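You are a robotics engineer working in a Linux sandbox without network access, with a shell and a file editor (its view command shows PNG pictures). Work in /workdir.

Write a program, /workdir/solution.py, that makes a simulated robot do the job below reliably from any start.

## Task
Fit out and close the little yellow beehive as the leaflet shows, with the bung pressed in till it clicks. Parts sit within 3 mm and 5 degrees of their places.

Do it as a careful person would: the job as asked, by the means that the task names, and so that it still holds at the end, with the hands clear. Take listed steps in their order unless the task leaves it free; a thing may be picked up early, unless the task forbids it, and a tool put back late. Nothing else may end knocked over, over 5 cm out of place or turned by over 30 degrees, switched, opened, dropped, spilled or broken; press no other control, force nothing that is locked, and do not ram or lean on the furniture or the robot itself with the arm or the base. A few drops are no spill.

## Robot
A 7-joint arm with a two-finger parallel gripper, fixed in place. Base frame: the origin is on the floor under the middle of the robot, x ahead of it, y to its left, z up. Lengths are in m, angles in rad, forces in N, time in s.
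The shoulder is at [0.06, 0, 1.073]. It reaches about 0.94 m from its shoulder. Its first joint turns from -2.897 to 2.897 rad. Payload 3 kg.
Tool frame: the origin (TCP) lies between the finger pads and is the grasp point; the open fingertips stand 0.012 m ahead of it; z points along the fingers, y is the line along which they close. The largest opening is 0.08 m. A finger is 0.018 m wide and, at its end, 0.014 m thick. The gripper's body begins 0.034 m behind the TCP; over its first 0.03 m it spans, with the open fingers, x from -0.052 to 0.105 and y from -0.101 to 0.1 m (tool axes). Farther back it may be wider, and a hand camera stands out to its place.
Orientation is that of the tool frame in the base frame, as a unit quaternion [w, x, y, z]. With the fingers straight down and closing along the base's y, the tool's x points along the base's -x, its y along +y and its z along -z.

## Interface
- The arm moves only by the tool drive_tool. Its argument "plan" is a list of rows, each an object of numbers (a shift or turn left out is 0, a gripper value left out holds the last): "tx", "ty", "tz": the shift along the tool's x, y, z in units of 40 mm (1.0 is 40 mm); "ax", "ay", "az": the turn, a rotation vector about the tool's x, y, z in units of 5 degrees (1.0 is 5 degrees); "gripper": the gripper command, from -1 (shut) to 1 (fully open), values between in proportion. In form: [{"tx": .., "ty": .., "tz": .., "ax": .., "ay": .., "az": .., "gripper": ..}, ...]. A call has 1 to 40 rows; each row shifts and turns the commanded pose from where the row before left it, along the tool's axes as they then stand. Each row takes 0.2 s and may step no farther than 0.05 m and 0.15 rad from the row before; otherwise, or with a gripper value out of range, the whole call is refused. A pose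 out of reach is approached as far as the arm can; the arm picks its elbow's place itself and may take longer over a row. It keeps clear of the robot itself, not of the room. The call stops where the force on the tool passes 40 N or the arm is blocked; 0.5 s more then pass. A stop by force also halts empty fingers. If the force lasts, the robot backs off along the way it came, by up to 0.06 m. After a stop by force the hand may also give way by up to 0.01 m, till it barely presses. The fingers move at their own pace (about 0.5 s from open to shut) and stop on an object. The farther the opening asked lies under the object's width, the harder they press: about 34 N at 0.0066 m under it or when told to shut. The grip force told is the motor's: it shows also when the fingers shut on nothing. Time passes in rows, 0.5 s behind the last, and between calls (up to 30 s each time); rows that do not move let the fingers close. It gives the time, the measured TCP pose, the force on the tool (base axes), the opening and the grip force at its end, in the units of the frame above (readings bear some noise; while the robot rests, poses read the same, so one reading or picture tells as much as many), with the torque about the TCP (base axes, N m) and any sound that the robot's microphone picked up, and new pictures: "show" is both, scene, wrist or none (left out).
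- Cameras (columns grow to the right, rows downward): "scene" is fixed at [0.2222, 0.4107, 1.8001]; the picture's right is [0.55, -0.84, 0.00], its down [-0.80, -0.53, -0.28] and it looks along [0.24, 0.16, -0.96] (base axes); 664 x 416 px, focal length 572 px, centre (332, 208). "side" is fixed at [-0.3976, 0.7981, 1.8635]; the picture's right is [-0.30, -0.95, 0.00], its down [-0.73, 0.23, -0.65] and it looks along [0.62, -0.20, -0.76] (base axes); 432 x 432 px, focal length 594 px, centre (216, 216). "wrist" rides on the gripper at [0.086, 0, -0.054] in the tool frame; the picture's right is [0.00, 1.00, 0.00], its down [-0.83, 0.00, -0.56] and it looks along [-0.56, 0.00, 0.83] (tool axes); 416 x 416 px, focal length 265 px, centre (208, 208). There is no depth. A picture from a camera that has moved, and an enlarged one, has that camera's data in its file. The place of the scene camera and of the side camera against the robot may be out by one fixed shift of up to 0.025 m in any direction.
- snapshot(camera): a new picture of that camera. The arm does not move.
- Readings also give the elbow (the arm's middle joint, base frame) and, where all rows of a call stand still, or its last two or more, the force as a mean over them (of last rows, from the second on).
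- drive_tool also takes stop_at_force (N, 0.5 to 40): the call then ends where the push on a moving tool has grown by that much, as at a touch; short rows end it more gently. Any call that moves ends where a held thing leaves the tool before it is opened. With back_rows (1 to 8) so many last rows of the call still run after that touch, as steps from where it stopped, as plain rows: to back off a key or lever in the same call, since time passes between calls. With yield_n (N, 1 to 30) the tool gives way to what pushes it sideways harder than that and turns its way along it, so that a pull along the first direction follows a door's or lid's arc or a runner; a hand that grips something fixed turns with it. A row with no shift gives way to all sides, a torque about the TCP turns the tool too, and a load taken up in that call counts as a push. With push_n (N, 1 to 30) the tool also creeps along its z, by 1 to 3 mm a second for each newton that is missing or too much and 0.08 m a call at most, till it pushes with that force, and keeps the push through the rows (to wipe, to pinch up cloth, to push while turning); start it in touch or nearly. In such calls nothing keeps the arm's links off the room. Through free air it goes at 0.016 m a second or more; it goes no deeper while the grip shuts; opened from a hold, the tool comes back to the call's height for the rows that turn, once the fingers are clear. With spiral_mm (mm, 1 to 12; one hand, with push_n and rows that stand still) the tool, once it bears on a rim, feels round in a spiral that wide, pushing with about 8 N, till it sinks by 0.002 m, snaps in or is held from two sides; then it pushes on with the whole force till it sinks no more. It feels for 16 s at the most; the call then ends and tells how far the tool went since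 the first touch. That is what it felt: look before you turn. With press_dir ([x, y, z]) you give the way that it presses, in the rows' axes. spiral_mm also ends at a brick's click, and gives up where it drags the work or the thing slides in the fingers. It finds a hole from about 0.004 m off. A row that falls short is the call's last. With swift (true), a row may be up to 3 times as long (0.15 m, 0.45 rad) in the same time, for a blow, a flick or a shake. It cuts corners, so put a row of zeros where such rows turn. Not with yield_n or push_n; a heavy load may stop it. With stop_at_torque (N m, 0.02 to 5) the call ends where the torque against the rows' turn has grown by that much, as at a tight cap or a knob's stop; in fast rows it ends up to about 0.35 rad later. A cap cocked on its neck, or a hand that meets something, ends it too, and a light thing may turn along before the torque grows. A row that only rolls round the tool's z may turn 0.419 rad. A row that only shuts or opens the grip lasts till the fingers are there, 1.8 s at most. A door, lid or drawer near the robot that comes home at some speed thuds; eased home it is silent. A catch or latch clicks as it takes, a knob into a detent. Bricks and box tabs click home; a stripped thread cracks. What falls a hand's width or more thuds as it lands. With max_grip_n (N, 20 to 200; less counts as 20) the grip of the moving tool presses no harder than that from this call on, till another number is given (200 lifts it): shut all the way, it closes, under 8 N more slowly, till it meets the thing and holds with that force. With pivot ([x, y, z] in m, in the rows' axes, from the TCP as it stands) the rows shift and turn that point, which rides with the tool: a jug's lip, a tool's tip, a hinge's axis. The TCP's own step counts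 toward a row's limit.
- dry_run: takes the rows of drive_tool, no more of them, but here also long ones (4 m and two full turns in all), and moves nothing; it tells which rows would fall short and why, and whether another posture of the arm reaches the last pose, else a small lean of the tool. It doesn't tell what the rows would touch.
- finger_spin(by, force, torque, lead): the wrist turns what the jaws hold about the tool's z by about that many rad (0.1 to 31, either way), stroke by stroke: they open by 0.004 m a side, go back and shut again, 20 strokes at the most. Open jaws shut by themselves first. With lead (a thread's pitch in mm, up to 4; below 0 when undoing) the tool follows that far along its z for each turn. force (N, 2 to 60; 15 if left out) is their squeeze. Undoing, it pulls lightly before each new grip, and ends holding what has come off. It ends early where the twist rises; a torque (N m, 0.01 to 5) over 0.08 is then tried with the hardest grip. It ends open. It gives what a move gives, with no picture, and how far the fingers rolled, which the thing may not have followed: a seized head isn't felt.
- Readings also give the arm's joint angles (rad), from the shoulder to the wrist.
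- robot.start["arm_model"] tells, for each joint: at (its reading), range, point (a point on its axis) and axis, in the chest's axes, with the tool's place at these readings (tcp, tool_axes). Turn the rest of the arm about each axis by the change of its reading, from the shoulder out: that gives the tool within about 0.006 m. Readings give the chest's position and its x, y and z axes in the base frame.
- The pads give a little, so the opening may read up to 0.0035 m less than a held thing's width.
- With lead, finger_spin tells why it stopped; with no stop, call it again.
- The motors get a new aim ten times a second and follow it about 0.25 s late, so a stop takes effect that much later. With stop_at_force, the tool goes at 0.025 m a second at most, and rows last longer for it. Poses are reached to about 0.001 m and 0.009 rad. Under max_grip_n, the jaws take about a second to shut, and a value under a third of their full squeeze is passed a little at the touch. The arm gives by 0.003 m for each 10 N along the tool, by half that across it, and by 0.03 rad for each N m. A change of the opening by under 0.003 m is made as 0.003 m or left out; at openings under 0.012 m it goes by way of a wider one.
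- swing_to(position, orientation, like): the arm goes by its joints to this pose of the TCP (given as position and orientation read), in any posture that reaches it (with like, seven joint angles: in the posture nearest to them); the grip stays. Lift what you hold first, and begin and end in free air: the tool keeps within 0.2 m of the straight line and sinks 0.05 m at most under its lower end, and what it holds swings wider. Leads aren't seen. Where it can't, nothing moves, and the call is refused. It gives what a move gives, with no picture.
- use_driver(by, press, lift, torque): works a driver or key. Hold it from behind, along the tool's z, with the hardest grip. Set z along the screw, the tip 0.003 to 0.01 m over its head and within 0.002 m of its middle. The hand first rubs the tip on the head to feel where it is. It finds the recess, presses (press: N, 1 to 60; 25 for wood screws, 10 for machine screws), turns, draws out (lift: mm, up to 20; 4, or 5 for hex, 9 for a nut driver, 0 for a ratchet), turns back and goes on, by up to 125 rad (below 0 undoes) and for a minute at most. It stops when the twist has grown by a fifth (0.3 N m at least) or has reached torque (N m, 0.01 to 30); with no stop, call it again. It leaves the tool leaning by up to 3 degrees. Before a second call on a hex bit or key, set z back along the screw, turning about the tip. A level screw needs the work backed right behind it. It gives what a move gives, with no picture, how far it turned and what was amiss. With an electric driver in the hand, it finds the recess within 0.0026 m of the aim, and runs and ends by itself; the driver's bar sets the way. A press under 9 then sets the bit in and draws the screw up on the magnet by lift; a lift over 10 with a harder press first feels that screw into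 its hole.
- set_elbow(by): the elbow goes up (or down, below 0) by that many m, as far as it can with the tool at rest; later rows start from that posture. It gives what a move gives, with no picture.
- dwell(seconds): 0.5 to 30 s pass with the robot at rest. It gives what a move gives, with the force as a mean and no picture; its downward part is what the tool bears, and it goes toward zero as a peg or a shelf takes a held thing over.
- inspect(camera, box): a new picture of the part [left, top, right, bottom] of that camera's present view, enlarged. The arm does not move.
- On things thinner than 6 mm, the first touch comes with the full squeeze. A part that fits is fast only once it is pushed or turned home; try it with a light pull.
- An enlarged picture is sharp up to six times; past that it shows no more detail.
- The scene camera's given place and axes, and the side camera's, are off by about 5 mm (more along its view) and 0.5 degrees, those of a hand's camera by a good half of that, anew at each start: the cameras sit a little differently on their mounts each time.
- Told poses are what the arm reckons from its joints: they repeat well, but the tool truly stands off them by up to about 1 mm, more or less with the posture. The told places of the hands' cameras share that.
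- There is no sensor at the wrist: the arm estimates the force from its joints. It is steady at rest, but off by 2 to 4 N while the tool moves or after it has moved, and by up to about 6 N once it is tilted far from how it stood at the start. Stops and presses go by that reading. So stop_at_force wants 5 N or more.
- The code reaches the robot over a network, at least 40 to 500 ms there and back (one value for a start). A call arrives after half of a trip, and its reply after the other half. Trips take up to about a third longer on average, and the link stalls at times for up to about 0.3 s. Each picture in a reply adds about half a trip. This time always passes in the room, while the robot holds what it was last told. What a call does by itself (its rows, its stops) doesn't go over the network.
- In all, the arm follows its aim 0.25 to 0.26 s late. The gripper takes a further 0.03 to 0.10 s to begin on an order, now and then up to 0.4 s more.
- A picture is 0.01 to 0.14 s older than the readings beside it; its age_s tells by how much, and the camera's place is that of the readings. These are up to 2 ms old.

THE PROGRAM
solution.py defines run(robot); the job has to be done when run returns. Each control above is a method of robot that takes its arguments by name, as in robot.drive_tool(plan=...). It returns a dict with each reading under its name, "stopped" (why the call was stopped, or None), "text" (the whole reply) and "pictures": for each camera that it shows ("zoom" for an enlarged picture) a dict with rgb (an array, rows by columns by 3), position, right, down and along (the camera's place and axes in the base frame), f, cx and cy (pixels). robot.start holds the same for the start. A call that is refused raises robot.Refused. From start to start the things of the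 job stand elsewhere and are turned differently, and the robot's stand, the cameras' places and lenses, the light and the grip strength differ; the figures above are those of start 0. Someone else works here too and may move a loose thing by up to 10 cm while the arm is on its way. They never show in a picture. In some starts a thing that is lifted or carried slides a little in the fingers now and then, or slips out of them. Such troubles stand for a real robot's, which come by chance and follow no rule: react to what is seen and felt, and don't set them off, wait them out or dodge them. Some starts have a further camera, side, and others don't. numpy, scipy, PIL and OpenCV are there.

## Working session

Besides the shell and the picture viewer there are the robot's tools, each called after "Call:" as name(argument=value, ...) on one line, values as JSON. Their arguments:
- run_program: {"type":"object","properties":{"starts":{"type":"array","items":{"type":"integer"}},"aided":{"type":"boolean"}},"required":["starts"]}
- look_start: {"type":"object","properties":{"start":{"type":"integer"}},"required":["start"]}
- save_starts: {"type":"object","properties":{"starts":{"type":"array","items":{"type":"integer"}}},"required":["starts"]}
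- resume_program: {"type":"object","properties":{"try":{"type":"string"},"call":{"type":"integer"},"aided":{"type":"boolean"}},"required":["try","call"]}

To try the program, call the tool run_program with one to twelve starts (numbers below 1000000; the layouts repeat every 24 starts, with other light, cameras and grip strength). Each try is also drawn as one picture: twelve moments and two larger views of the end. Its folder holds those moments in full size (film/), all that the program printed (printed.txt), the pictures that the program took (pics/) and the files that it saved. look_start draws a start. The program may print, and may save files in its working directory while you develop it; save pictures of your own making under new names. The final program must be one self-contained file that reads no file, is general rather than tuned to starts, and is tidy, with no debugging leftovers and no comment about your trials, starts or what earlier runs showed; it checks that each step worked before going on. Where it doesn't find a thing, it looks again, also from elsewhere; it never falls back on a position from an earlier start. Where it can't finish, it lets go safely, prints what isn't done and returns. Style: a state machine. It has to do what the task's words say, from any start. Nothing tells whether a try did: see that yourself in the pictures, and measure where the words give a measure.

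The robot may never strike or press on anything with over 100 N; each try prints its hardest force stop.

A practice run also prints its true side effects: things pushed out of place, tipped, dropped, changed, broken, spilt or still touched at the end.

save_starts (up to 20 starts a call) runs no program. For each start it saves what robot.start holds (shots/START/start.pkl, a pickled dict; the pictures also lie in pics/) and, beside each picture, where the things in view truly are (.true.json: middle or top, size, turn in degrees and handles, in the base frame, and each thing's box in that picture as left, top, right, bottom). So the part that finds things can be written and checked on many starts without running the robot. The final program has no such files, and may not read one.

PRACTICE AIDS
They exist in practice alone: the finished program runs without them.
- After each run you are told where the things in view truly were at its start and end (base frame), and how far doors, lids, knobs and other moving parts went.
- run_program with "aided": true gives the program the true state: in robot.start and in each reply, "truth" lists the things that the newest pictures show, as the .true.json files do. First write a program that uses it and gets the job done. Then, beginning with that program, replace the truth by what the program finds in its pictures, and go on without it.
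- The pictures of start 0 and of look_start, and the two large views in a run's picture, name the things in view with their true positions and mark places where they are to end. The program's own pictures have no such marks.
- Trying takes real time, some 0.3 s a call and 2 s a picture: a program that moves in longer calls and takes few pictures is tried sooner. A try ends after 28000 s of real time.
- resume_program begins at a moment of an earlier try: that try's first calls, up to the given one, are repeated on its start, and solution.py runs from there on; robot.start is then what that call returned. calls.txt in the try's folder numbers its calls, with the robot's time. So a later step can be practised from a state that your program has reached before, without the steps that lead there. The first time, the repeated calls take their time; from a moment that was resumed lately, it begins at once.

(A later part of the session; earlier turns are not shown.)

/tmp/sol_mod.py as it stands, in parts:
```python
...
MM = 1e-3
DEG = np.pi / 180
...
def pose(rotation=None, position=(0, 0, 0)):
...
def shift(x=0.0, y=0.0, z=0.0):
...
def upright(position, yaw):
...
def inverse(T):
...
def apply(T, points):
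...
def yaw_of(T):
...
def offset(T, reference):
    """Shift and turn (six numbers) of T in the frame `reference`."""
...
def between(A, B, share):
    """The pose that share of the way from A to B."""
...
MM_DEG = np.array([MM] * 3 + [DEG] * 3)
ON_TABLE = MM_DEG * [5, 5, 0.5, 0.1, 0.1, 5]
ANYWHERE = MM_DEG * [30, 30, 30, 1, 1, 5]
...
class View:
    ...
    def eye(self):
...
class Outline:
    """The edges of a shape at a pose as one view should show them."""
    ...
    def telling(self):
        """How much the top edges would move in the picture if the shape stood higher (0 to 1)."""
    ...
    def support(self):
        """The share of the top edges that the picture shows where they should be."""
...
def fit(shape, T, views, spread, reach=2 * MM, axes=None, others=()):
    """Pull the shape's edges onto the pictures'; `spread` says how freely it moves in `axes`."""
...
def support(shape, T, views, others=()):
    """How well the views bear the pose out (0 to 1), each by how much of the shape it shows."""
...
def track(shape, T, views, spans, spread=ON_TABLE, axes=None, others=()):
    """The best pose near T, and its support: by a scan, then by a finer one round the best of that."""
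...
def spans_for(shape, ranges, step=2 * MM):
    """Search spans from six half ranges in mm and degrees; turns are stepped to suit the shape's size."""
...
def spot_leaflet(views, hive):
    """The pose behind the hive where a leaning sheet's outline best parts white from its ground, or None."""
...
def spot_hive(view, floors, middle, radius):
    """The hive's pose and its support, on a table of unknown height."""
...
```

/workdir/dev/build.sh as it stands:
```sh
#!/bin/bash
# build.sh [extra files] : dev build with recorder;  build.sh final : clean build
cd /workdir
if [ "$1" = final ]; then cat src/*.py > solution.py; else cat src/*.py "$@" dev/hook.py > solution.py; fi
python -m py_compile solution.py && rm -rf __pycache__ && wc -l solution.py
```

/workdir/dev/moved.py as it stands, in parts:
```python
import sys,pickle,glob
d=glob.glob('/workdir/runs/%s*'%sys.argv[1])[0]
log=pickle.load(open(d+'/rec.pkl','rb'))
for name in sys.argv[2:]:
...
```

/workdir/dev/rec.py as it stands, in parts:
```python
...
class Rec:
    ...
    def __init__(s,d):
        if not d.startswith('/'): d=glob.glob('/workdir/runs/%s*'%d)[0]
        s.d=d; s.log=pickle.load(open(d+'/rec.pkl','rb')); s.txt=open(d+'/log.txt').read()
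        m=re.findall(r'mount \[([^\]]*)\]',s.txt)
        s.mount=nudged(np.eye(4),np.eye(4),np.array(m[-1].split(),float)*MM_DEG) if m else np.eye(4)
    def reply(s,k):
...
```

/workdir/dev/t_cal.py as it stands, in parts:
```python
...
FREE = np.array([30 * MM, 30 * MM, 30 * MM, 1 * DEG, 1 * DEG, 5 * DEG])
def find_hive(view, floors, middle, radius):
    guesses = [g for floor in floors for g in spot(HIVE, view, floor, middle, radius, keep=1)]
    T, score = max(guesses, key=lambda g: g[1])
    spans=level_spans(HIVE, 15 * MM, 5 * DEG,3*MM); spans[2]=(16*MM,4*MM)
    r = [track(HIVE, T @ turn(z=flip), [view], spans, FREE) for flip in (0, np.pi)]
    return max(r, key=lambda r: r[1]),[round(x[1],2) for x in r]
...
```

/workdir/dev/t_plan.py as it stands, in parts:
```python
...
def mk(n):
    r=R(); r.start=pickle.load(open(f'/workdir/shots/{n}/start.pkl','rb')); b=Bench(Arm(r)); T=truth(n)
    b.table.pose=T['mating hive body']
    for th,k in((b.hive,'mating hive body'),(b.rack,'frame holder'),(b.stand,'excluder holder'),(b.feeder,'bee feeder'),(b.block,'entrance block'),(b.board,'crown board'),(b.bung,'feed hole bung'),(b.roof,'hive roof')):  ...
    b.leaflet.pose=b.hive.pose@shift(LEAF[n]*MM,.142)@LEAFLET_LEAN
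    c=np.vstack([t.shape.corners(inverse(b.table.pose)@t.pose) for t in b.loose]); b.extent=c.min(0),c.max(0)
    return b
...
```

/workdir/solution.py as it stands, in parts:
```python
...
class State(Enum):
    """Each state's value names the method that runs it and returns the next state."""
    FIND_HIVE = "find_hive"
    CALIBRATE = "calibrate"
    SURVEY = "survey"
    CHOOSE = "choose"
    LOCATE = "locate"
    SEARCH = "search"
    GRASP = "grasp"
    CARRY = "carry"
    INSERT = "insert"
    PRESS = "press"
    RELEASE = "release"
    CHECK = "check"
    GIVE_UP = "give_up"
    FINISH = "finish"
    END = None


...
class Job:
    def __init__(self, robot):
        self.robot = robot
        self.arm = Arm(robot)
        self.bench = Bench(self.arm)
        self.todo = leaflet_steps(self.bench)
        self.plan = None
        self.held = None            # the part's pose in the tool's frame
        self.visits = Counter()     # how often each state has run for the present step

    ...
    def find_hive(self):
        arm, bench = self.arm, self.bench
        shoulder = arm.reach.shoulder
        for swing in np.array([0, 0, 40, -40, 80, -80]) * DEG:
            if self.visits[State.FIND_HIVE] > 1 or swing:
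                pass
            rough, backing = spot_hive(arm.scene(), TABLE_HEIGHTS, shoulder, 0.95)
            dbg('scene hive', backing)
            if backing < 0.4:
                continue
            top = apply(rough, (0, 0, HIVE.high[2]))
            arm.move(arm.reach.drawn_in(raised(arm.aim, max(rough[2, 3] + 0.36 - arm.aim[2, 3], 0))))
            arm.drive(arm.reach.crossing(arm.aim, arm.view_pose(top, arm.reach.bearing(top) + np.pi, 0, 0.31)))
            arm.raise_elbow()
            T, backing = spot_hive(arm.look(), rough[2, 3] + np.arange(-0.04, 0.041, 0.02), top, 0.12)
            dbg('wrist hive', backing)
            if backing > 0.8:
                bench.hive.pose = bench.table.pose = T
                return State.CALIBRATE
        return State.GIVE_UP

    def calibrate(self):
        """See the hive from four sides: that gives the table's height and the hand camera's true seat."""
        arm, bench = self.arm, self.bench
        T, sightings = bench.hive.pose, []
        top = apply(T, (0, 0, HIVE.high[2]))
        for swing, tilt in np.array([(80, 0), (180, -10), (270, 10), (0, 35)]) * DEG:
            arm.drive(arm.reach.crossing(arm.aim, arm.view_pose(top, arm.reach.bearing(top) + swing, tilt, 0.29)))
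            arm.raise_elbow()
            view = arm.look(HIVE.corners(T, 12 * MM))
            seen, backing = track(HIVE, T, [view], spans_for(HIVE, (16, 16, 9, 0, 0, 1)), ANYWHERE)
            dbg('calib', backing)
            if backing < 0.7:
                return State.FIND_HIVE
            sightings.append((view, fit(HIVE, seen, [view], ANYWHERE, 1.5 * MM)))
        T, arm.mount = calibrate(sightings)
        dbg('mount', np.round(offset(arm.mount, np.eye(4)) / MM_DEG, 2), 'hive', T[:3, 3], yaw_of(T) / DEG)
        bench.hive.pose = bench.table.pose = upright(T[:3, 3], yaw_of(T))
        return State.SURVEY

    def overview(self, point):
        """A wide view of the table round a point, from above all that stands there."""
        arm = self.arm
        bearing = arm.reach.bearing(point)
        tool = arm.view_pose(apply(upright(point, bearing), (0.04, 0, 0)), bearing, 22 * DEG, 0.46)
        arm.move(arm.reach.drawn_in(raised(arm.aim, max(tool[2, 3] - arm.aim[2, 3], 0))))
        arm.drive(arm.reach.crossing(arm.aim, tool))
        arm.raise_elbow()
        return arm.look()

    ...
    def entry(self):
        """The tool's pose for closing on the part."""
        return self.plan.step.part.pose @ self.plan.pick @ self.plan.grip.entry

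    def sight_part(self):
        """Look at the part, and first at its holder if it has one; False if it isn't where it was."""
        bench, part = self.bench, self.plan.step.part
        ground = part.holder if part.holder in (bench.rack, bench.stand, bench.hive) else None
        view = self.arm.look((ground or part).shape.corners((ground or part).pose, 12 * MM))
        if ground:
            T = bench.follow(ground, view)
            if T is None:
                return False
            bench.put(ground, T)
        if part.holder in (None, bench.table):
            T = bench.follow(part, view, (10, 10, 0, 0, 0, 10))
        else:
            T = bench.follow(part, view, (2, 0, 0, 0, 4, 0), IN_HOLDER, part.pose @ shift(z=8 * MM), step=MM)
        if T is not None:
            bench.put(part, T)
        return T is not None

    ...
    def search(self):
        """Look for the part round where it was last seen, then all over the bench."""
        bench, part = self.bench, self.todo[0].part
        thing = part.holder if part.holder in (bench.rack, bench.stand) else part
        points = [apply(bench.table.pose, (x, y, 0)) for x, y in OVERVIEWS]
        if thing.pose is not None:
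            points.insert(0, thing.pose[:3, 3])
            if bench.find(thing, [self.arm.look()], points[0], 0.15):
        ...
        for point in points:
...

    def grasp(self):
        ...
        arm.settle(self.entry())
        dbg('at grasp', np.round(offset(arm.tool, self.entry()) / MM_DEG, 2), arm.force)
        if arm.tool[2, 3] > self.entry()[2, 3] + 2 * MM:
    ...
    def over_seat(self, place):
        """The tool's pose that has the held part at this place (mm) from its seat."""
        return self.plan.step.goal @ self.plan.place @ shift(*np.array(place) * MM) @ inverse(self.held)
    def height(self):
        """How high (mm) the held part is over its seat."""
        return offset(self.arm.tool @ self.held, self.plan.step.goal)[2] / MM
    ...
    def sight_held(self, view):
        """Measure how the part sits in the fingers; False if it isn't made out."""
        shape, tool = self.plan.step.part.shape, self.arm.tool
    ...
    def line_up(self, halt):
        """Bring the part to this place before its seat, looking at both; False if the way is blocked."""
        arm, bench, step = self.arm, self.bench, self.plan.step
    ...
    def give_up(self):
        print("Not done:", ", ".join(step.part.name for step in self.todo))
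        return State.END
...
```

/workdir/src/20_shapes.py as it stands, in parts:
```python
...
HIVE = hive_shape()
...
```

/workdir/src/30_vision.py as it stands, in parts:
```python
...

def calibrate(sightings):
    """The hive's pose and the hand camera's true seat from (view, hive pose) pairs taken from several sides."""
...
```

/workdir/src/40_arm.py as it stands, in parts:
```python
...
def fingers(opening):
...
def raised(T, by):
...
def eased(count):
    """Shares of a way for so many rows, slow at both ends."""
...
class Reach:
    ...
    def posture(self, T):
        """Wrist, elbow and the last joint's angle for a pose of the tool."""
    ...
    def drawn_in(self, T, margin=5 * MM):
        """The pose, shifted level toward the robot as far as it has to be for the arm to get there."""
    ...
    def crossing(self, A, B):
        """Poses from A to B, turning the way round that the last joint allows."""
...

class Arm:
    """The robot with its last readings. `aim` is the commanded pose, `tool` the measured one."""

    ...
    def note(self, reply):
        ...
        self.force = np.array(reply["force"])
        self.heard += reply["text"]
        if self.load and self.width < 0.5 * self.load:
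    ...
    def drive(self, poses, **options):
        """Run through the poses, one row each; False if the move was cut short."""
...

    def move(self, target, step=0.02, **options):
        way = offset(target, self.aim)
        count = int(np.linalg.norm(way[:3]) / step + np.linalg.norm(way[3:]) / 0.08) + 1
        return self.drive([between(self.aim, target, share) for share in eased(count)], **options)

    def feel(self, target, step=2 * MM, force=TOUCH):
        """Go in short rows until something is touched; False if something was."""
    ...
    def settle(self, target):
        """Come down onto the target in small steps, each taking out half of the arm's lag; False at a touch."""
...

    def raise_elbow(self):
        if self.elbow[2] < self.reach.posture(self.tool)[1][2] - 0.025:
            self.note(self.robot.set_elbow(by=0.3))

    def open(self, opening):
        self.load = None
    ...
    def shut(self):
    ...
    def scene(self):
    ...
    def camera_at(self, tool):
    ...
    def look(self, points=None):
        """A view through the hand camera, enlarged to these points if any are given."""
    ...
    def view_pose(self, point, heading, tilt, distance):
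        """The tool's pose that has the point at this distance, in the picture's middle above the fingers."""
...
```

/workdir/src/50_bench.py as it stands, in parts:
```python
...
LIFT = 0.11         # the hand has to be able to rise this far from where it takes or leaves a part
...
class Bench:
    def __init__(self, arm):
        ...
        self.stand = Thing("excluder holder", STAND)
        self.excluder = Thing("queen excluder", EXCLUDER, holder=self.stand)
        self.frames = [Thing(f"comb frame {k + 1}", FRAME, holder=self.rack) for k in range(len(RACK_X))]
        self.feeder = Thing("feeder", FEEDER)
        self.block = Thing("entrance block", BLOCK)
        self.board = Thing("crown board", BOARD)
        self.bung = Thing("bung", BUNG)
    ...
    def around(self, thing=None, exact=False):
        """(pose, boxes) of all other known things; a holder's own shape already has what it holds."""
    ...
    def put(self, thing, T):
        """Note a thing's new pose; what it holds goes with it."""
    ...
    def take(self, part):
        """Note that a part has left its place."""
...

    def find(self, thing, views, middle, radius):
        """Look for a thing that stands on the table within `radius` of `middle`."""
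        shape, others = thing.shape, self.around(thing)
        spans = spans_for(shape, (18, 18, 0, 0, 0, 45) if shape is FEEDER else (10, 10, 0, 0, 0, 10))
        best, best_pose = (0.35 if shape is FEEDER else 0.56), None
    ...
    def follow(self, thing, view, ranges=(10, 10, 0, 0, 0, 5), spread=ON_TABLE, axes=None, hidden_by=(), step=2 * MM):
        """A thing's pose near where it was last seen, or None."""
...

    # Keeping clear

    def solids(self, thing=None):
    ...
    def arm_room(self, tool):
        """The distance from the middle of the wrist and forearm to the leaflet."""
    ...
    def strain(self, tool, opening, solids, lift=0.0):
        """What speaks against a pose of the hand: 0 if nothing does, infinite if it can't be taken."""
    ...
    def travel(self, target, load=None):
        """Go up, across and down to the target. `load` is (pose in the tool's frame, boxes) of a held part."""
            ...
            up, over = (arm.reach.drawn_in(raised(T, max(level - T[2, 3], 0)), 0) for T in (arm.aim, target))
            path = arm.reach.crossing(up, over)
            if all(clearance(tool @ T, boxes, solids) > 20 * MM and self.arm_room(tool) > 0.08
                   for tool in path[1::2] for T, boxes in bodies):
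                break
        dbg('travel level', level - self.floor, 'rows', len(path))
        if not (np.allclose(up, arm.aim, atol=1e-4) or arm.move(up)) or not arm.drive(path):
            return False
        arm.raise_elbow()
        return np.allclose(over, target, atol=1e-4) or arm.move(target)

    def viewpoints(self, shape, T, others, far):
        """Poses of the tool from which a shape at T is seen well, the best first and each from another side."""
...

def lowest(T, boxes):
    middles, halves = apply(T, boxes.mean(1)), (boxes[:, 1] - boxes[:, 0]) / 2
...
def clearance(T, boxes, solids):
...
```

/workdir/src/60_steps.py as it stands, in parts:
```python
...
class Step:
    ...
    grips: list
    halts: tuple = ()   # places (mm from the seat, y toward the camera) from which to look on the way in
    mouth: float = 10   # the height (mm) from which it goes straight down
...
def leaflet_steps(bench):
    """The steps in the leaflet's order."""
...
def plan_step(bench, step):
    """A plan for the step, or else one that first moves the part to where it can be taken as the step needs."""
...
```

View /tmp/a.png

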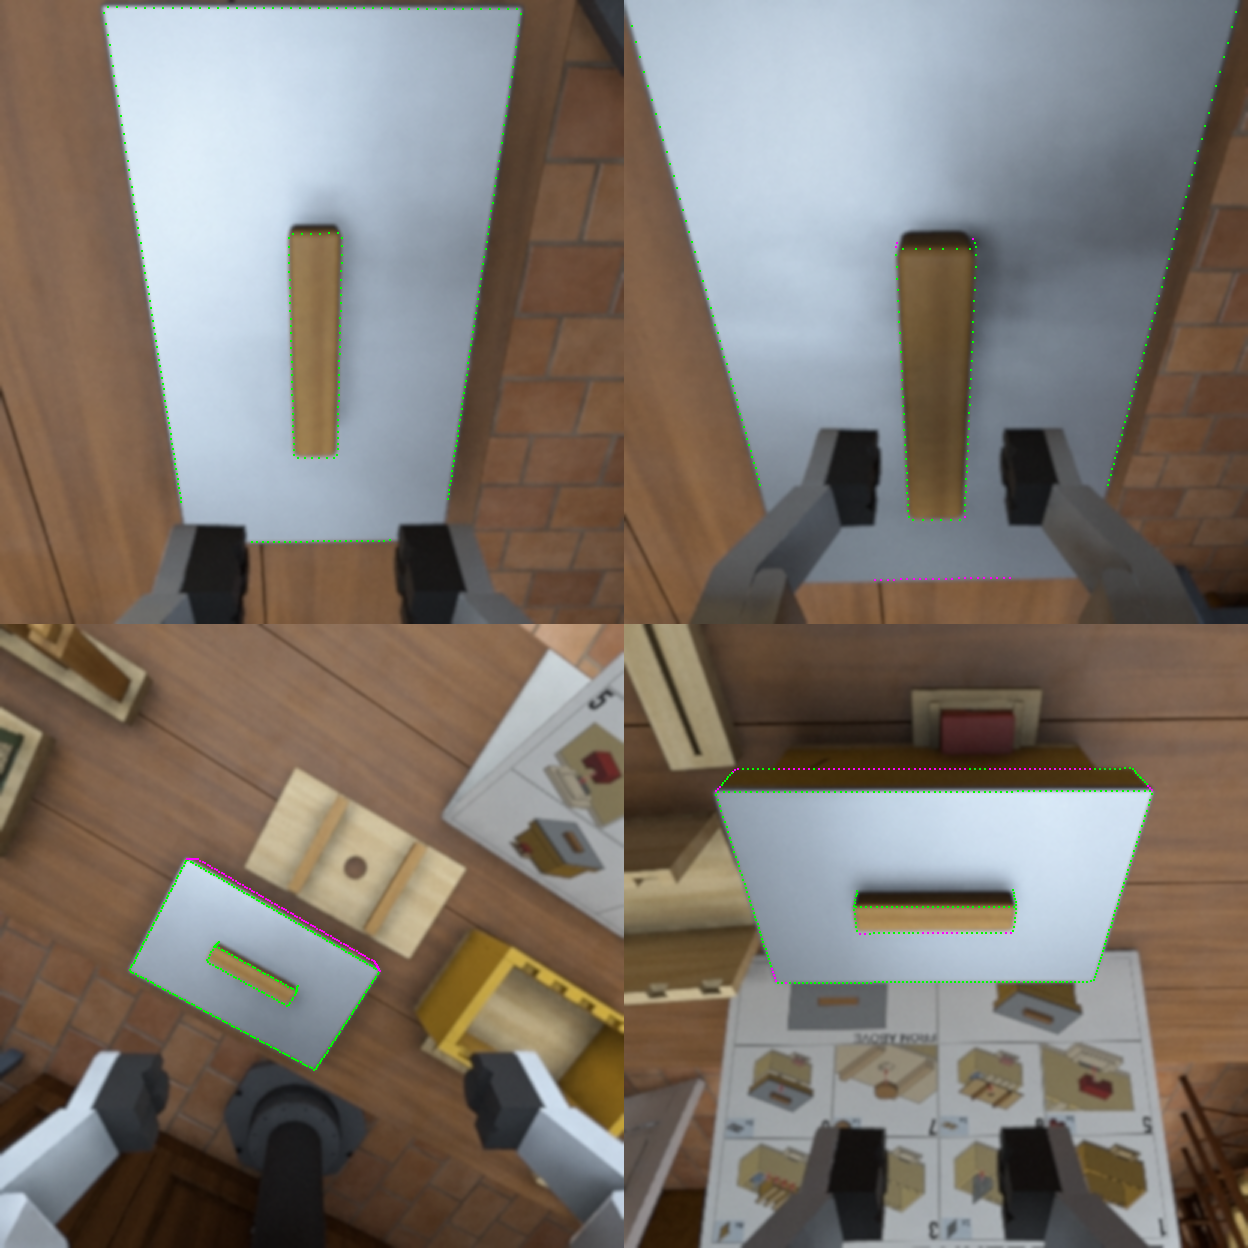

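```bash
cd /workdir && python - <<'E'
def sub(f,a,b,n=1):
    s=open(f).read(); assert s.count(a)>=1,(f,a); open(f,'w').write(s.replace(a,b) if n==0 else s.replace(a,b,n))
f='src/40_arm.py'
sub(f,'''class Arm:
''','''class Blocked(Exception):
    """A move through what should be free air has met something."""


class Arm:
''')
sub(f,'''self.heard += reply["text"]''','''self.heard += str(reply.get("heard", ""))''')
sub(f,'''    def move(self, target, step=0.02, **options):
        way = offset(target, self.aim)
        count = int(np.linalg.norm(way[:3]) / step + np.linalg.norm(way[3:]) / 0.08) + 1
        return self.drive([between(self.aim, target, share) for share in eased(count)], **options)
''','''    def fly(self, poses):
        if not self.drive(poses):
            raise Blocked

    def move(self, target, step=0.02):
        way = offset(target, self.aim)
        count = int(np.linalg.norm(way[:3]) / step + np.linalg.norm(way[3:]) / 0.08) + 1
        if np.abs(way).max() > 1e-4:
            self.fly([between(self.aim, target, share) for share in eased(count)])

    def rise(self, by, step=0.02):
        if by > 0:
            self.move(self.reach.drawn_in(raised(self.aim, by), 0), step)

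    def cross(self, target):
        self.fly(self.reach.crossing(self.aim, target))
        if self.elbow[2] < self.reach.posture(self.tool)[1][2] - 0.025:
            self.note(self.robot.set_elbow(by=0.3))
''')
sub(f,'''    def raise_elbow(self):
        if self.elbow[2] < self.reach.posture(self.tool)[1][2] - 0.025:
            self.note(self.robot.set_elbow(by=0.3))

''','')
f='src/50_bench.py'
sub(f,'''            path = arm.reach.crossing(up, over)
            if all(clearance(tool @ T, boxes, solids) > 20 * MM and self.arm_room(tool) > 0.08
                   for tool in path[1::2] for T, boxes in bodies):
                break
        dbg('travel level', level - self.floor, 'rows', len(path))
        if not (np.allclose(up, arm.aim, atol=1e-4) or arm.move(up)) or not arm.drive(path):
            return False
        arm.raise_elbow()
        return np.allclose(over, target, atol=1e-4) or arm.move(target)
''','''            if all(clearance(tool @ T, boxes, solids) > 20 * MM and self.arm_room(tool) > 0.08
                   for tool in arm.reach.crossing(up, over)[1::2] for T, boxes in bodies):
                break
        dbg('travel level', level - self.floor)
        arm.move(up)
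        arm.cross(over)
        arm.move(target)
''')
sub(f,'''    def find(self, thing, views, middle, radius):
        """Look for a thing that stands on the table within `radius` of `middle`."""
        shape, others = thing.shape, self.around(thing)
''','''    def find(self, thing, views, middle, radius, hidden_by=()):
        """Look for a thing that stands on the table within `radius` of `middle`."""
        shape, others = thing.shape, [*self.around(thing), *hidden_by]
''')
sub(f,'''    # Keeping clear
''','''    def review(self, view, point):
        """Note any of the loose things round a point that the view shows in another place; True if there is one."""
        moved = False
        for thing in self.loose:
            was = thing.pose
            if was is not None and thing.holder in (None, self.table) and np.linalg.norm(was[:3, 3] - point) < 0.3:
                others = self.around(thing)
                T = fit(thing.shape, was, [view], ON_TABLE, 4 * MM, others=others)
                if support(thing.shape, T, [view], others) < 0.45 and self.find(thing, [view], was[:3, 3], 0.13):
                    moved |= strayed(thing.shape, was, thing.pose) > 5 * MM
                    dbg('REVIEW', thing.name, strayed(thing.shape, was, thing.pose))
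        return moved

    # Keeping clear
''')
sub(f,'''def lowest(T, boxes):''','''def strayed(shape, A, B):
    """How far the shape's corners move from one pose to the other."""
    return np.linalg.norm(shape.corners(A) - shape.corners(B), axis=1).max()


def lowest(T, boxes):''')
E
cat > src/70_machine.py <<'E'
# ----------------------------------------------------------------------------
# The state machine
# ----------------------------------------------------------------------------

class State(Enum):
    """Each state's value names the method that runs it and returns the next state."""
    FIND_HIVE = "find_hive"
    CALIBRATE = "calibrate"
    SURVEY = "survey"
    CHOOSE = "choose"
    LOCATE = "locate"
    SEARCH = "search"
    GRASP = "grasp"
    CARRY = "carry"
    INSERT = "insert"
    PRESS = "press"
    RELEASE = "release"
    CHECK = "check"
    GIVE_UP = "give_up"
    FINISH = "finish"
    END = None


TABLE_HEIGHTS = np.arange(0.6, 0.91, 0.05)
OVERVIEWS = [(0, 0), (0.28, 0), (-0.29, 0), (0.36, 0.14), (0.36, -0.14), (-0.36, 0.14), (-0.36, -0.14), (0, -0.16)]
IN_HOLDER = MM_DEG * [0.7, 0.7, 0.3, 0.2, 1, 0.4]
IN_FINGERS = MM_DEG * [3, 0.4, 3, 0.5, 3, 0.3]
ON_SEAT = MM_DEG * [1.5, 1.5, 0.3, 0.3, 0.5, 1.5]
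BENEATH = MM_DEG * [5, 5, 1.5, 0.15, 0.15, 3]
NUDGES = [(0, 0), (0, 0), (0.9, 0), (-0.9, 0), (0, 0.9), (0, -0.9)]     # mm, for one try after another


class Job:
    def __init__(self, robot):
        self.robot = robot
        self.arm = Arm(robot)
        self.bench = Bench(self.arm)
        self.todo = leaflet_steps(self.bench)
        self.plan = None
        self.held = None            # the part's pose in the tool's frame
        self.visits = Counter()     # how often each state has run for the present step

    def run(self):
        state = State.FIND_HIVE
        while state is not State.END:
            self.visits[state] += 1
            if self.visits[state] > 6:
                state = State.GIVE_UP
            dbg('==', state.name, self.todo[0].part.name if self.todo else '')
            try:
                state = getattr(self, state.value)()
            except Slipped:
                dbg('SLIPPED')
                self.held = None
                state = State.SEARCH
            except Blocked:
                dbg('BLOCKED')
                state = State.GIVE_UP

    # Getting to know the bench

    def find_hive(self):
        arm, bench = self.arm, self.bench
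        rough, backing = spot_hive(arm.scene(), TABLE_HEIGHTS, arm.reach.shoulder, 0.95)
        dbg('scene hive', backing)
        if backing > 0.4:
            top = apply(rough, (0, 0, HIVE.high[2]))
            arm.rise(rough[2, 3] + 0.36 - arm.aim[2, 3])
            arm.cross(arm.view_pose(top, arm.reach.bearing(top) + np.pi, 0, 0.31))
            T, backing = spot_hive(arm.look(), rough[2, 3] + np.arange(-0.04, 0.041, 0.02), top, 0.12)
            dbg('wrist hive', backing)
            if backing > 0.8:
                bench.hive.pose = bench.table.pose = T
                return State.CALIBRATE
        return State.GIVE_UP

    def calibrate(self):
        """See the hive from four sides: that gives the table's height and the hand camera's true seat."""
        arm, bench = self.arm, self.bench
        T, sightings = bench.hive.pose, []
        top = apply(T, (0, 0, HIVE.high[2]))
        for swing, tilt in np.array([(80, 0), (180, -10), (270, 10), (0, 35)]) * DEG:
            arm.cross(arm.view_pose(top, arm.reach.bearing(top) + swing, tilt, 0.29))
            view = arm.look(HIVE.corners(T, 12 * MM))
            seen, backing = track(HIVE, T, [view], spans_for(HIVE, (16, 16, 9, 0, 0, 1)), ANYWHERE)
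            dbg('calib', backing)
            if backing < 0.7:
                return State.FIND_HIVE
            sightings.append((view, fit(HIVE, seen, [view], ANYWHERE, 1.5 * MM)))
        T, arm.mount = calibrate(sightings)
        dbg('mount', np.round(offset(arm.mount, np.eye(4)) / MM_DEG, 2), 'hive', T[:3, 3], yaw_of(T) / DEG)
        bench.hive.pose = bench.table.pose = upright(T[:3, 3], yaw_of(T))
        return State.SURVEY

    def overview(self, point):
        """A wide view of the table round a point, from above all that stands there."""
        arm = self.arm
        bearing = arm.reach.bearing(point)
        tool = arm.view_pose(apply(upright(point, bearing), (0.04, 0, 0)), bearing, 22 * DEG, 0.46)
        arm.rise(tool[2, 3] - arm.aim[2, 3])
        arm.cross(tool)
        return arm.look()

    def survey(self):
        bench, views = self.bench, []
        for count, (x, y) in enumerate(OVERVIEWS, 1):
            views.append(self.overview(apply(bench.table.pose, (x, y, 0))))
            if count < 3:
                continue
            if bench.leaflet.pose is None:
                bench.leaflet.pose = spot_leaflet(views, bench.table.pose)
            for thing in bench.loose:
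                if thing.pose is None:
                    bench.find(thing, views if count == 3 else views[-1:], bench.table.pose[:3, 3], 0.6)
            if all(thing.pose is not None for thing in bench.things):
                break
        corners = np.vstack([thing.shape.corners(inverse(bench.table.pose) @ thing.pose)
                             for thing in [bench.hive, *bench.loose] if thing.pose is not None])
        bench.extent = corners.min(0) + 15 * MM, corners.max(0) - 15 * MM
        for thing in bench.things: dbg('  at', thing.name, None if thing.pose is None else (np.round(thing.pose[:3, 3], 4), round(yaw_of(thing.pose) / DEG, 1)))
        return State.CHOOSE

    # Taking a part

    def choose(self):
        if not self.todo:
            return State.FINISH
        step = self.todo[0]
        if step.part.pose is None:
            return State.SEARCH
        self.plan = plan_step(self.bench, step)
        if self.plan: dbg('plan', self.plan.cost, np.round(self.plan.grip.tool[:3, 3] / MM, 1), 'tilt', round(np.arcsin(self.plan.grip.tool[2, 0]) / DEG), 'aside', self.plan.grip.aside, 'staging' * (self.plan.step is not step))
        return State.LOCATE if self.plan else State.GIVE_UP

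    def entry(self):
        """The tool's pose for closing on the part."""
        return self.plan.step.part.pose @ self.plan.pick @ self.plan.grip.entry

    def sight_part(self):
        """Look at the part, and first at its holder if it has one; False if it isn't where it was."""
        bench, part = self.bench, self.plan.step.part
        ground = part.holder if part.holder in (bench.rack, bench.stand, bench.hive) else None
        view = self.arm.look((ground or part).shape.corners((ground or part).pose, 12 * MM))
        if ground:
            T = bench.follow(ground, view)
            if T is None:
                return False
            bench.put(ground, T)
        if part.holder in (None, bench.table):
            T = bench.follow(part, view, (10, 10, 0, 0, 0, 10))
        else:
            T = bench.follow(part, view, (2, 0, 0, 0, 4, 0), IN_HOLDER, part.pose @ shift(z=8 * MM), step=MM)
        if T is not None:
            bench.put(part, T)
        return T is not None

    def locate(self):
        arm, bench, part = self.arm, self.bench, self.plan.step.part
        was, entry = part.pose, self.entry()
        bench.travel(arm.reach.drawn_in(raised(entry, max(0.08, bench.floor + 0.17 - entry[2, 3]))))
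        arm.open(self.plan.grip.wide)
        if bench.review(arm.look(), was[:3, 3]):
            return State.CHOOSE
        if not self.sight_part():
            return State.SEARCH
        return State.GRASP if strayed(part.shape, was, part.pose) < 7 * MM else State.CHOOSE

    def search(self):
        """Look for the part round where it was last seen, then all over the bench."""
        bench, part = self.bench, self.todo[0].part
        thing = part.holder if part.holder in (bench.rack, bench.stand) else part
        points = [apply(bench.table.pose, (x, y, 0)) for x, y in OVERVIEWS]
        if thing.pose is not None:
            points.insert(0, thing.pose[:3, 3])
        for point in points:
            view = self.overview(point)
            if thing.shape.face and bench.find(thing, [view], point, 0.3):
                return State.CHOOSE
        return State.GIVE_UP

    def grasp(self):
        arm, bench, grip, part = self.arm, self.bench, self.plan.grip, self.plan.step.part
        over = part.shape.high[2] - lowest(grip.tool, fingers(0)) + 12 * MM
        if not arm.feel(raised(self.entry(), over), 5 * MM, 10) or not self.sight_part():
            return State.SEARCH
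        arm.move(raised(self.entry(), over))
        arm.settle(self.entry())
        dbg('at grasp', np.round(offset(arm.tool, self.entry()) / MM_DEG, 2), arm.force)
        if arm.tool[2, 3] > self.entry()[2, 3] + 2 * MM:
            return State.LOCATE
        arm.shut()
        dbg('shut', arm.width / MM, np.round(offset(arm.tool, self.entry()) / MM_DEG, 2), arm.force)
        if not grip.width - 4.5 * MM < arm.width < grip.width + 2.5 * MM or arm.width < 2 * MM:
            arm.open(grip.wide)
            return State.LOCATE
        self.held = inverse(grip.tool)
        arm.load = arm.width
        bench.take(part)
        arm.move(arm.aim @ self.held @ shift(z=25 * MM) @ grip.tool, 6 * MM)
        return State.CARRY

    # Seating it

    def over_seat(self, place):
        """The tool's pose that has the held part at this place (mm) from its seat."""
        return self.plan.step.goal @ self.plan.place @ shift(*np.array(place) * MM) @ inverse(self.held)

    def height(self):
        """How high (mm) the held part is over its seat."""
        return offset(self.arm.tool @ self.held, self.plan.step.goal)[2] / MM

    def load(self):
        return self.held, self.plan.step.part.shape.hull

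    def lookout(self):
        """The pose near the first halt from which the camera sees the seat's base past the held part."""
        arm, bench, step = self.arm, self.bench, self.plan.step
        solids, options = bench.solids(), []
        for aside in itertools.product((0, -60, 60, -120, 120), (0, -60, 60, -120, 120), (0, 60)):
            tool = self.over_seat(np.add(step.halts[0], aside))
            arm.lens.camera = arm.camera_at(tool)
            others = [(tool @ self.held, step.part.shape.hull), (tool, fingers(arm.width)), *bench.around(step.base)]
            seen = Outline(step.base.shape, step.base.pose, arm.lens, others).share_seen
            options.append((np.linalg.norm(aside) / 600 - min(seen, 0.4), tool))
        for _, tool in sorted(options, key=lambda option: option[0]):
            if (bench.strain(tool, arm.width, solids) < 3
                    and clearance(tool @ self.held, step.part.shape.hull, solids) > 15 * MM):
                return tool
        return self.over_seat(step.halts[0])

    def carry(self):
        arm, bench, step = self.arm, self.bench, self.plan.step
        if step.base is bench.table:
            bench.travel(self.over_seat(step.halts[0]), self.load())
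            return State.INSERT
        tool = self.lookout()
        dbg('lookout', np.round(offset(tool @ self.held, step.goal @ self.plan.place)[:3] / MM))
        bench.travel(tool, self.load())
        view = arm.look()
        self.sight_held(view)
        if not self.sight_base(view, (10, 10, 0, 0, 0, 4)):
            dbg('BASE NOT SEEN')
        bench.travel(self.over_seat(step.halts[0]), self.load())
        return State.INSERT

    def sight_held(self, view):
        """Measure how the part sits in the fingers; False if it isn't made out."""
        shape, tool, others = self.plan.step.part.shape, self.arm.tool, self.bench.around(exact=True)
        T = fit(shape, tool @ self.held, [view], IN_FINGERS, 1.5 * MM, tool, others)
        backing = support(shape, T, [view], others)
        dbg('held0', backing, np.round(offset(inverse(tool) @ T @ self.plan.grip.tool, np.eye(4)) / MM_DEG, 1), 'seen', Outline(shape, T, view, others).share_seen)
        for ranges in ((12, 0, 0, 0, 14, 0), (12, 0, 12, 0, 14, 0)):
            if backing < 0.88:
                slid, slid_backing = track(shape, tool @ self.held, [view], spans_for(shape, ranges, 1.5 * MM),
                                           IN_FINGERS, tool, others)
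                if slid_backing > backing + 0.12:
                    T, backing = slid, slid_backing
                    dbg('HELD1', backing, np.round(offset(inverse(tool) @ T @ self.plan.grip.tool, np.eye(4)) / MM_DEG, 1))
        if backing > 0.55:
            self.held = inverse(tool) @ T
        return backing > 0.55

    def sight_base(self, view, ranges=(6, 6, 0, 0, 0, 2)):
        """Measure where the seat's base stands; False if the view doesn't show it there."""
        bench, step = self.bench, self.plan.step
        hidden_by = [] if self.held is None else [(self.arm.tool @ self.held, step.part.shape.hull)]
        if Outline(step.base.shape, step.base.pose, view, [*bench.around(step.base), *hidden_by]).share_seen < 0.13:
            return False
        T = bench.follow(step.base, view, ranges, BENEATH, hidden_by=hidden_by)
        if T is not None:
            bench.put(step.base, T)
        return T is not None

    def line_up(self, halt):
        """Bring the part to this place before its seat, looking at both; False if the way is blocked."""
        for _ in range(3):
            if not self.arm.feel(self.over_seat(halt), 4 * MM):
                return False
            view, before = self.arm.look(), self.over_seat(halt)
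            self.sight_held(view)
            if self.plan.step.base is not self.bench.table:
                self.sight_base(view)
            if np.abs(offset(self.over_seat(halt), before) / MM_DEG).max() < 2.5:
                break
        return True

    def insert(self):
        arm, step = self.arm, self.plan.step
        arm.heard = ""
        nudge = NUDGES[self.visits[State.INSERT] - 1]
        if all(self.line_up(halt) for halt in step.halts) and arm.settle(self.over_seat((*nudge, step.mouth))):
            dbg('mouth', np.round(offset(arm.tool @ self.held, step.goal @ self.plan.place) / MM_DEG, 1))
            free = arm.feel(raised(arm.aim, ((step.drop - 1 if step.drop else -6) - self.height()) * MM))
            dbg('down', free, np.round(offset(arm.tool @ self.held, step.goal @ self.plan.place) / MM_DEG, 1), arm.force)
            if step.part is self.bench.bung and self.height() < 4:
                return State.PRESS
            if self.height() < (step.drop + 1.5 if step.drop else 2.7):
                return State.RELEASE
        dbg('INSERT FAILED', self.height())
        arm.rise((step.halts[0][2] - self.height()) * MM, 8 * MM)
        return State.INSERT

    def press(self):
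        arm = self.arm
        arm.feel(raised(arm.aim, -(self.height() + 12) * MM), 1 * MM, 28)
        dbg('pressed', self.height(), arm.force, arm.heard)
        return State.RELEASE

    def release(self):
        arm, step = self.arm, self.plan.step
        arm.move(raised(pose(arm.aim[:3, :3], arm.tool[:3, 3]), 0.4 * MM))
        arm.open(self.plan.grip.loose)
        self.held = None
        step.part.pose, step.part.holder = step.goal, step.base
        arm.rise(LIFT, 0.012)
        return State.CHECK if step is self.todo[0] else State.CHOOSE

    def check(self):
        arm, bench, step = self.arm, self.bench, self.todo[0]
        part = step.part
        for tool in bench.viewpoints(part.shape, step.goal, bench.around(part, True), 0.17 + part.shape.radius)[:2]:
            bench.travel(tool)
            view = arm.look(np.vstack([part.shape.corners(step.goal, 20 * MM), step.base.shape.corners(step.base.pose)]))
            self.sight_base(view)
            others = bench.around(part, True)
            T, backing = track(part.shape, step.goal, [view], spans_for(part.shape, (3, 3, 0, 0, 0, 2), MM), ON_SEAT, others=others)
            dbg('CHECK', part.name, backing, np.round(offset(T, step.goal) / MM_DEG, 1), 'telling', Outline(part.shape, T, view, others).telling())
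            if backing > 0.7:
                break
        self.todo.pop(0)
        self.visits.clear()
        return State.CHOOSE

    # Ending

    def give_up(self):
        print("Not done:", ", ".join(step.part.name for step in self.todo))
        return State.END

    def finish(self):
        return State.END


def run(robot):
    Job(robot).run()
E
python - <<'E'
f='/workdir/src/60_steps.py'
s=open(f).read()
s=s.replace("    halts: tuple = ()   # places","    halts: tuple = ((0, 0, 110),)   # places")
open(f,'w').write(s)
E
cat > dev/hook.py <<'E'


import pickle as _pickle, builtins as _b, time as _time, traceback as _tb
np.set_printoptions(precision=4, suppress=True, linewidth=200)
_run = run
TRUTH = []
REPLAY = False
_LOG = []
def dbg(*a):
    line = '[%d] ' % (len(REC.log) - 1) + ' '.join(('%.3f' % x) if isinstance(x, float) else str(x) for x in a)
    _LOG.append(line)
    if REPLAY: _b.print(line)
def print(*a):
    dbg('PRINT', *a)
    if not REPLAY: _b.print(*a)
class _Rec:
    def __init__(s, robot):
        s._r = robot; s.start = robot.start; s.Refused = robot.Refused; s.log = [('start', {}, robot.start)]
        TRUTH[:] = robot.start.get('truth') or []
    def __getattr__(s, name):
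        def call(**kw):
            r = getattr(s._r, name)(**kw); s.log.append((name, kw, r))
            if r.get('truth'): TRUTH[:] = r['truth']
            if r.get('stopped'): dbg('   STOP', r['stopped'][:150], r.get('position'), r.get('force'))
            for k in r:
                if 'sound' in k or 'hear' in k: dbg('   SOUND', k, r[k])
            return r
        return call
def run(robot):
    global REC
    REC = _Rec(robot)
    try:
        _run(REC)
        if TRUTH: REC.snapshot(camera='scene')
    except Exception:
        dbg('EXC', _tb.format_exc()); raise
    finally:
        if not REPLAY:
            dbg('cpu', _time.process_time())
            open('log.txt', 'w').write('\n'.join(_LOG) + '\n')
            _pickle.dump(REC.log, open('rec.pkl', 'wb'))
E
cat > dev/ev.py <<'E'
# ev.py RUNPREFIX... : one-line score of aided runs from the last truth, plus notable log lines
import sys,pickle,glob,re,numpy as np
SEAT={'queen excluder':[(46,0,54)],'bee feeder':[(73,0,54)],'comb frame':[(x,0,57) for x in(22,-12,-46,-80)],'entrance block':[(-30,-73,21)],'crown board':[(0,0,110)],'feed hole bung':[(0,0,109)],'hive roof':[(0,0,118.5)]}
def score(tr):
    h=[t for t in tr if 'mating' in t['name']][0]; a=np.radians(h['yaw']); R=np.array([[np.cos(a),-np.sin(a),0],[np.sin(a),np.cos(a),0],[0,0,1]])
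    o=np.array([*h['centre'][:2],h['foot_top_z'][0]])+R@[0,.018,0]; out=[]; ok=True
    for n,seats in SEAT.items():
        ts=[t for t in tr if t['name']==n]
        for s in seats:
            if not ts: out.append('?'); ok=False; continue
            t=min(ts,key=lambda t:np.linalg.norm((t['centre']-o)@R*1000-s)); d=np.linalg.norm((t['centre']-o)@R*1000-s)
            ang=max(abs((t['yaw']-h['yaw']+90)%180-90)*('bung' not in n),t['tilt'])
            out.append('%.1f'%d+('/%d'%ang if ang>1 else '')); ok&=bool(d<3 and ang<5)
    return ('OK  ' if ok else 'BAD ')+' '.join(out)
for p in sys.argv[1:]:
  for d in sorted(glob.glob('/workdir/runs/%s*'%p),key=lambda d:(d.split('_')[0],int(d.split('start')[-1].split('_')[0]))):
    try: log=pickle.load(open(d+'/rec.pkl','rb')); txt=open(d+'/log.txt').read()
    except Exception as e: print(d,e); continue
    tr={}
    for c in log:
        new={}
        for t in c[2].get('truth') or []: new.setdefault(t['name'],[]).append(t)
        for k,v in new.items():
            if len(v)>=len(tr.get(k,[])): tr[k]=v
    tr=sum(tr.values(),[])
    notes=[]
    for m in re.finditer(r'\[(\d+)\] +(SLIPPED|BLOCKED|EXC|PRINT|REVIEW \w+ \w*|HELD1|INSERT FAILED|BASE NOT|== SEARCH|SOUND heard (?!snap)\w+|[A-Z]{4,}!\S*)',txt): notes.append('%s@%s'%(m[2].strip().replace('== ','').replace('SOUND heard ',''),m[1]))
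    print(d.split('/')[-1],len(log),score(tr) if tr else '',' '.join(notes)[:330])
E
dev/build.sh; python dev/ev.py 015
```

```text
1464 solution.py
015_start0 411 OK  0.8 1.4 1.1 1.1 0.8 0.7 1.1 1.7 1.7 1.1 
```

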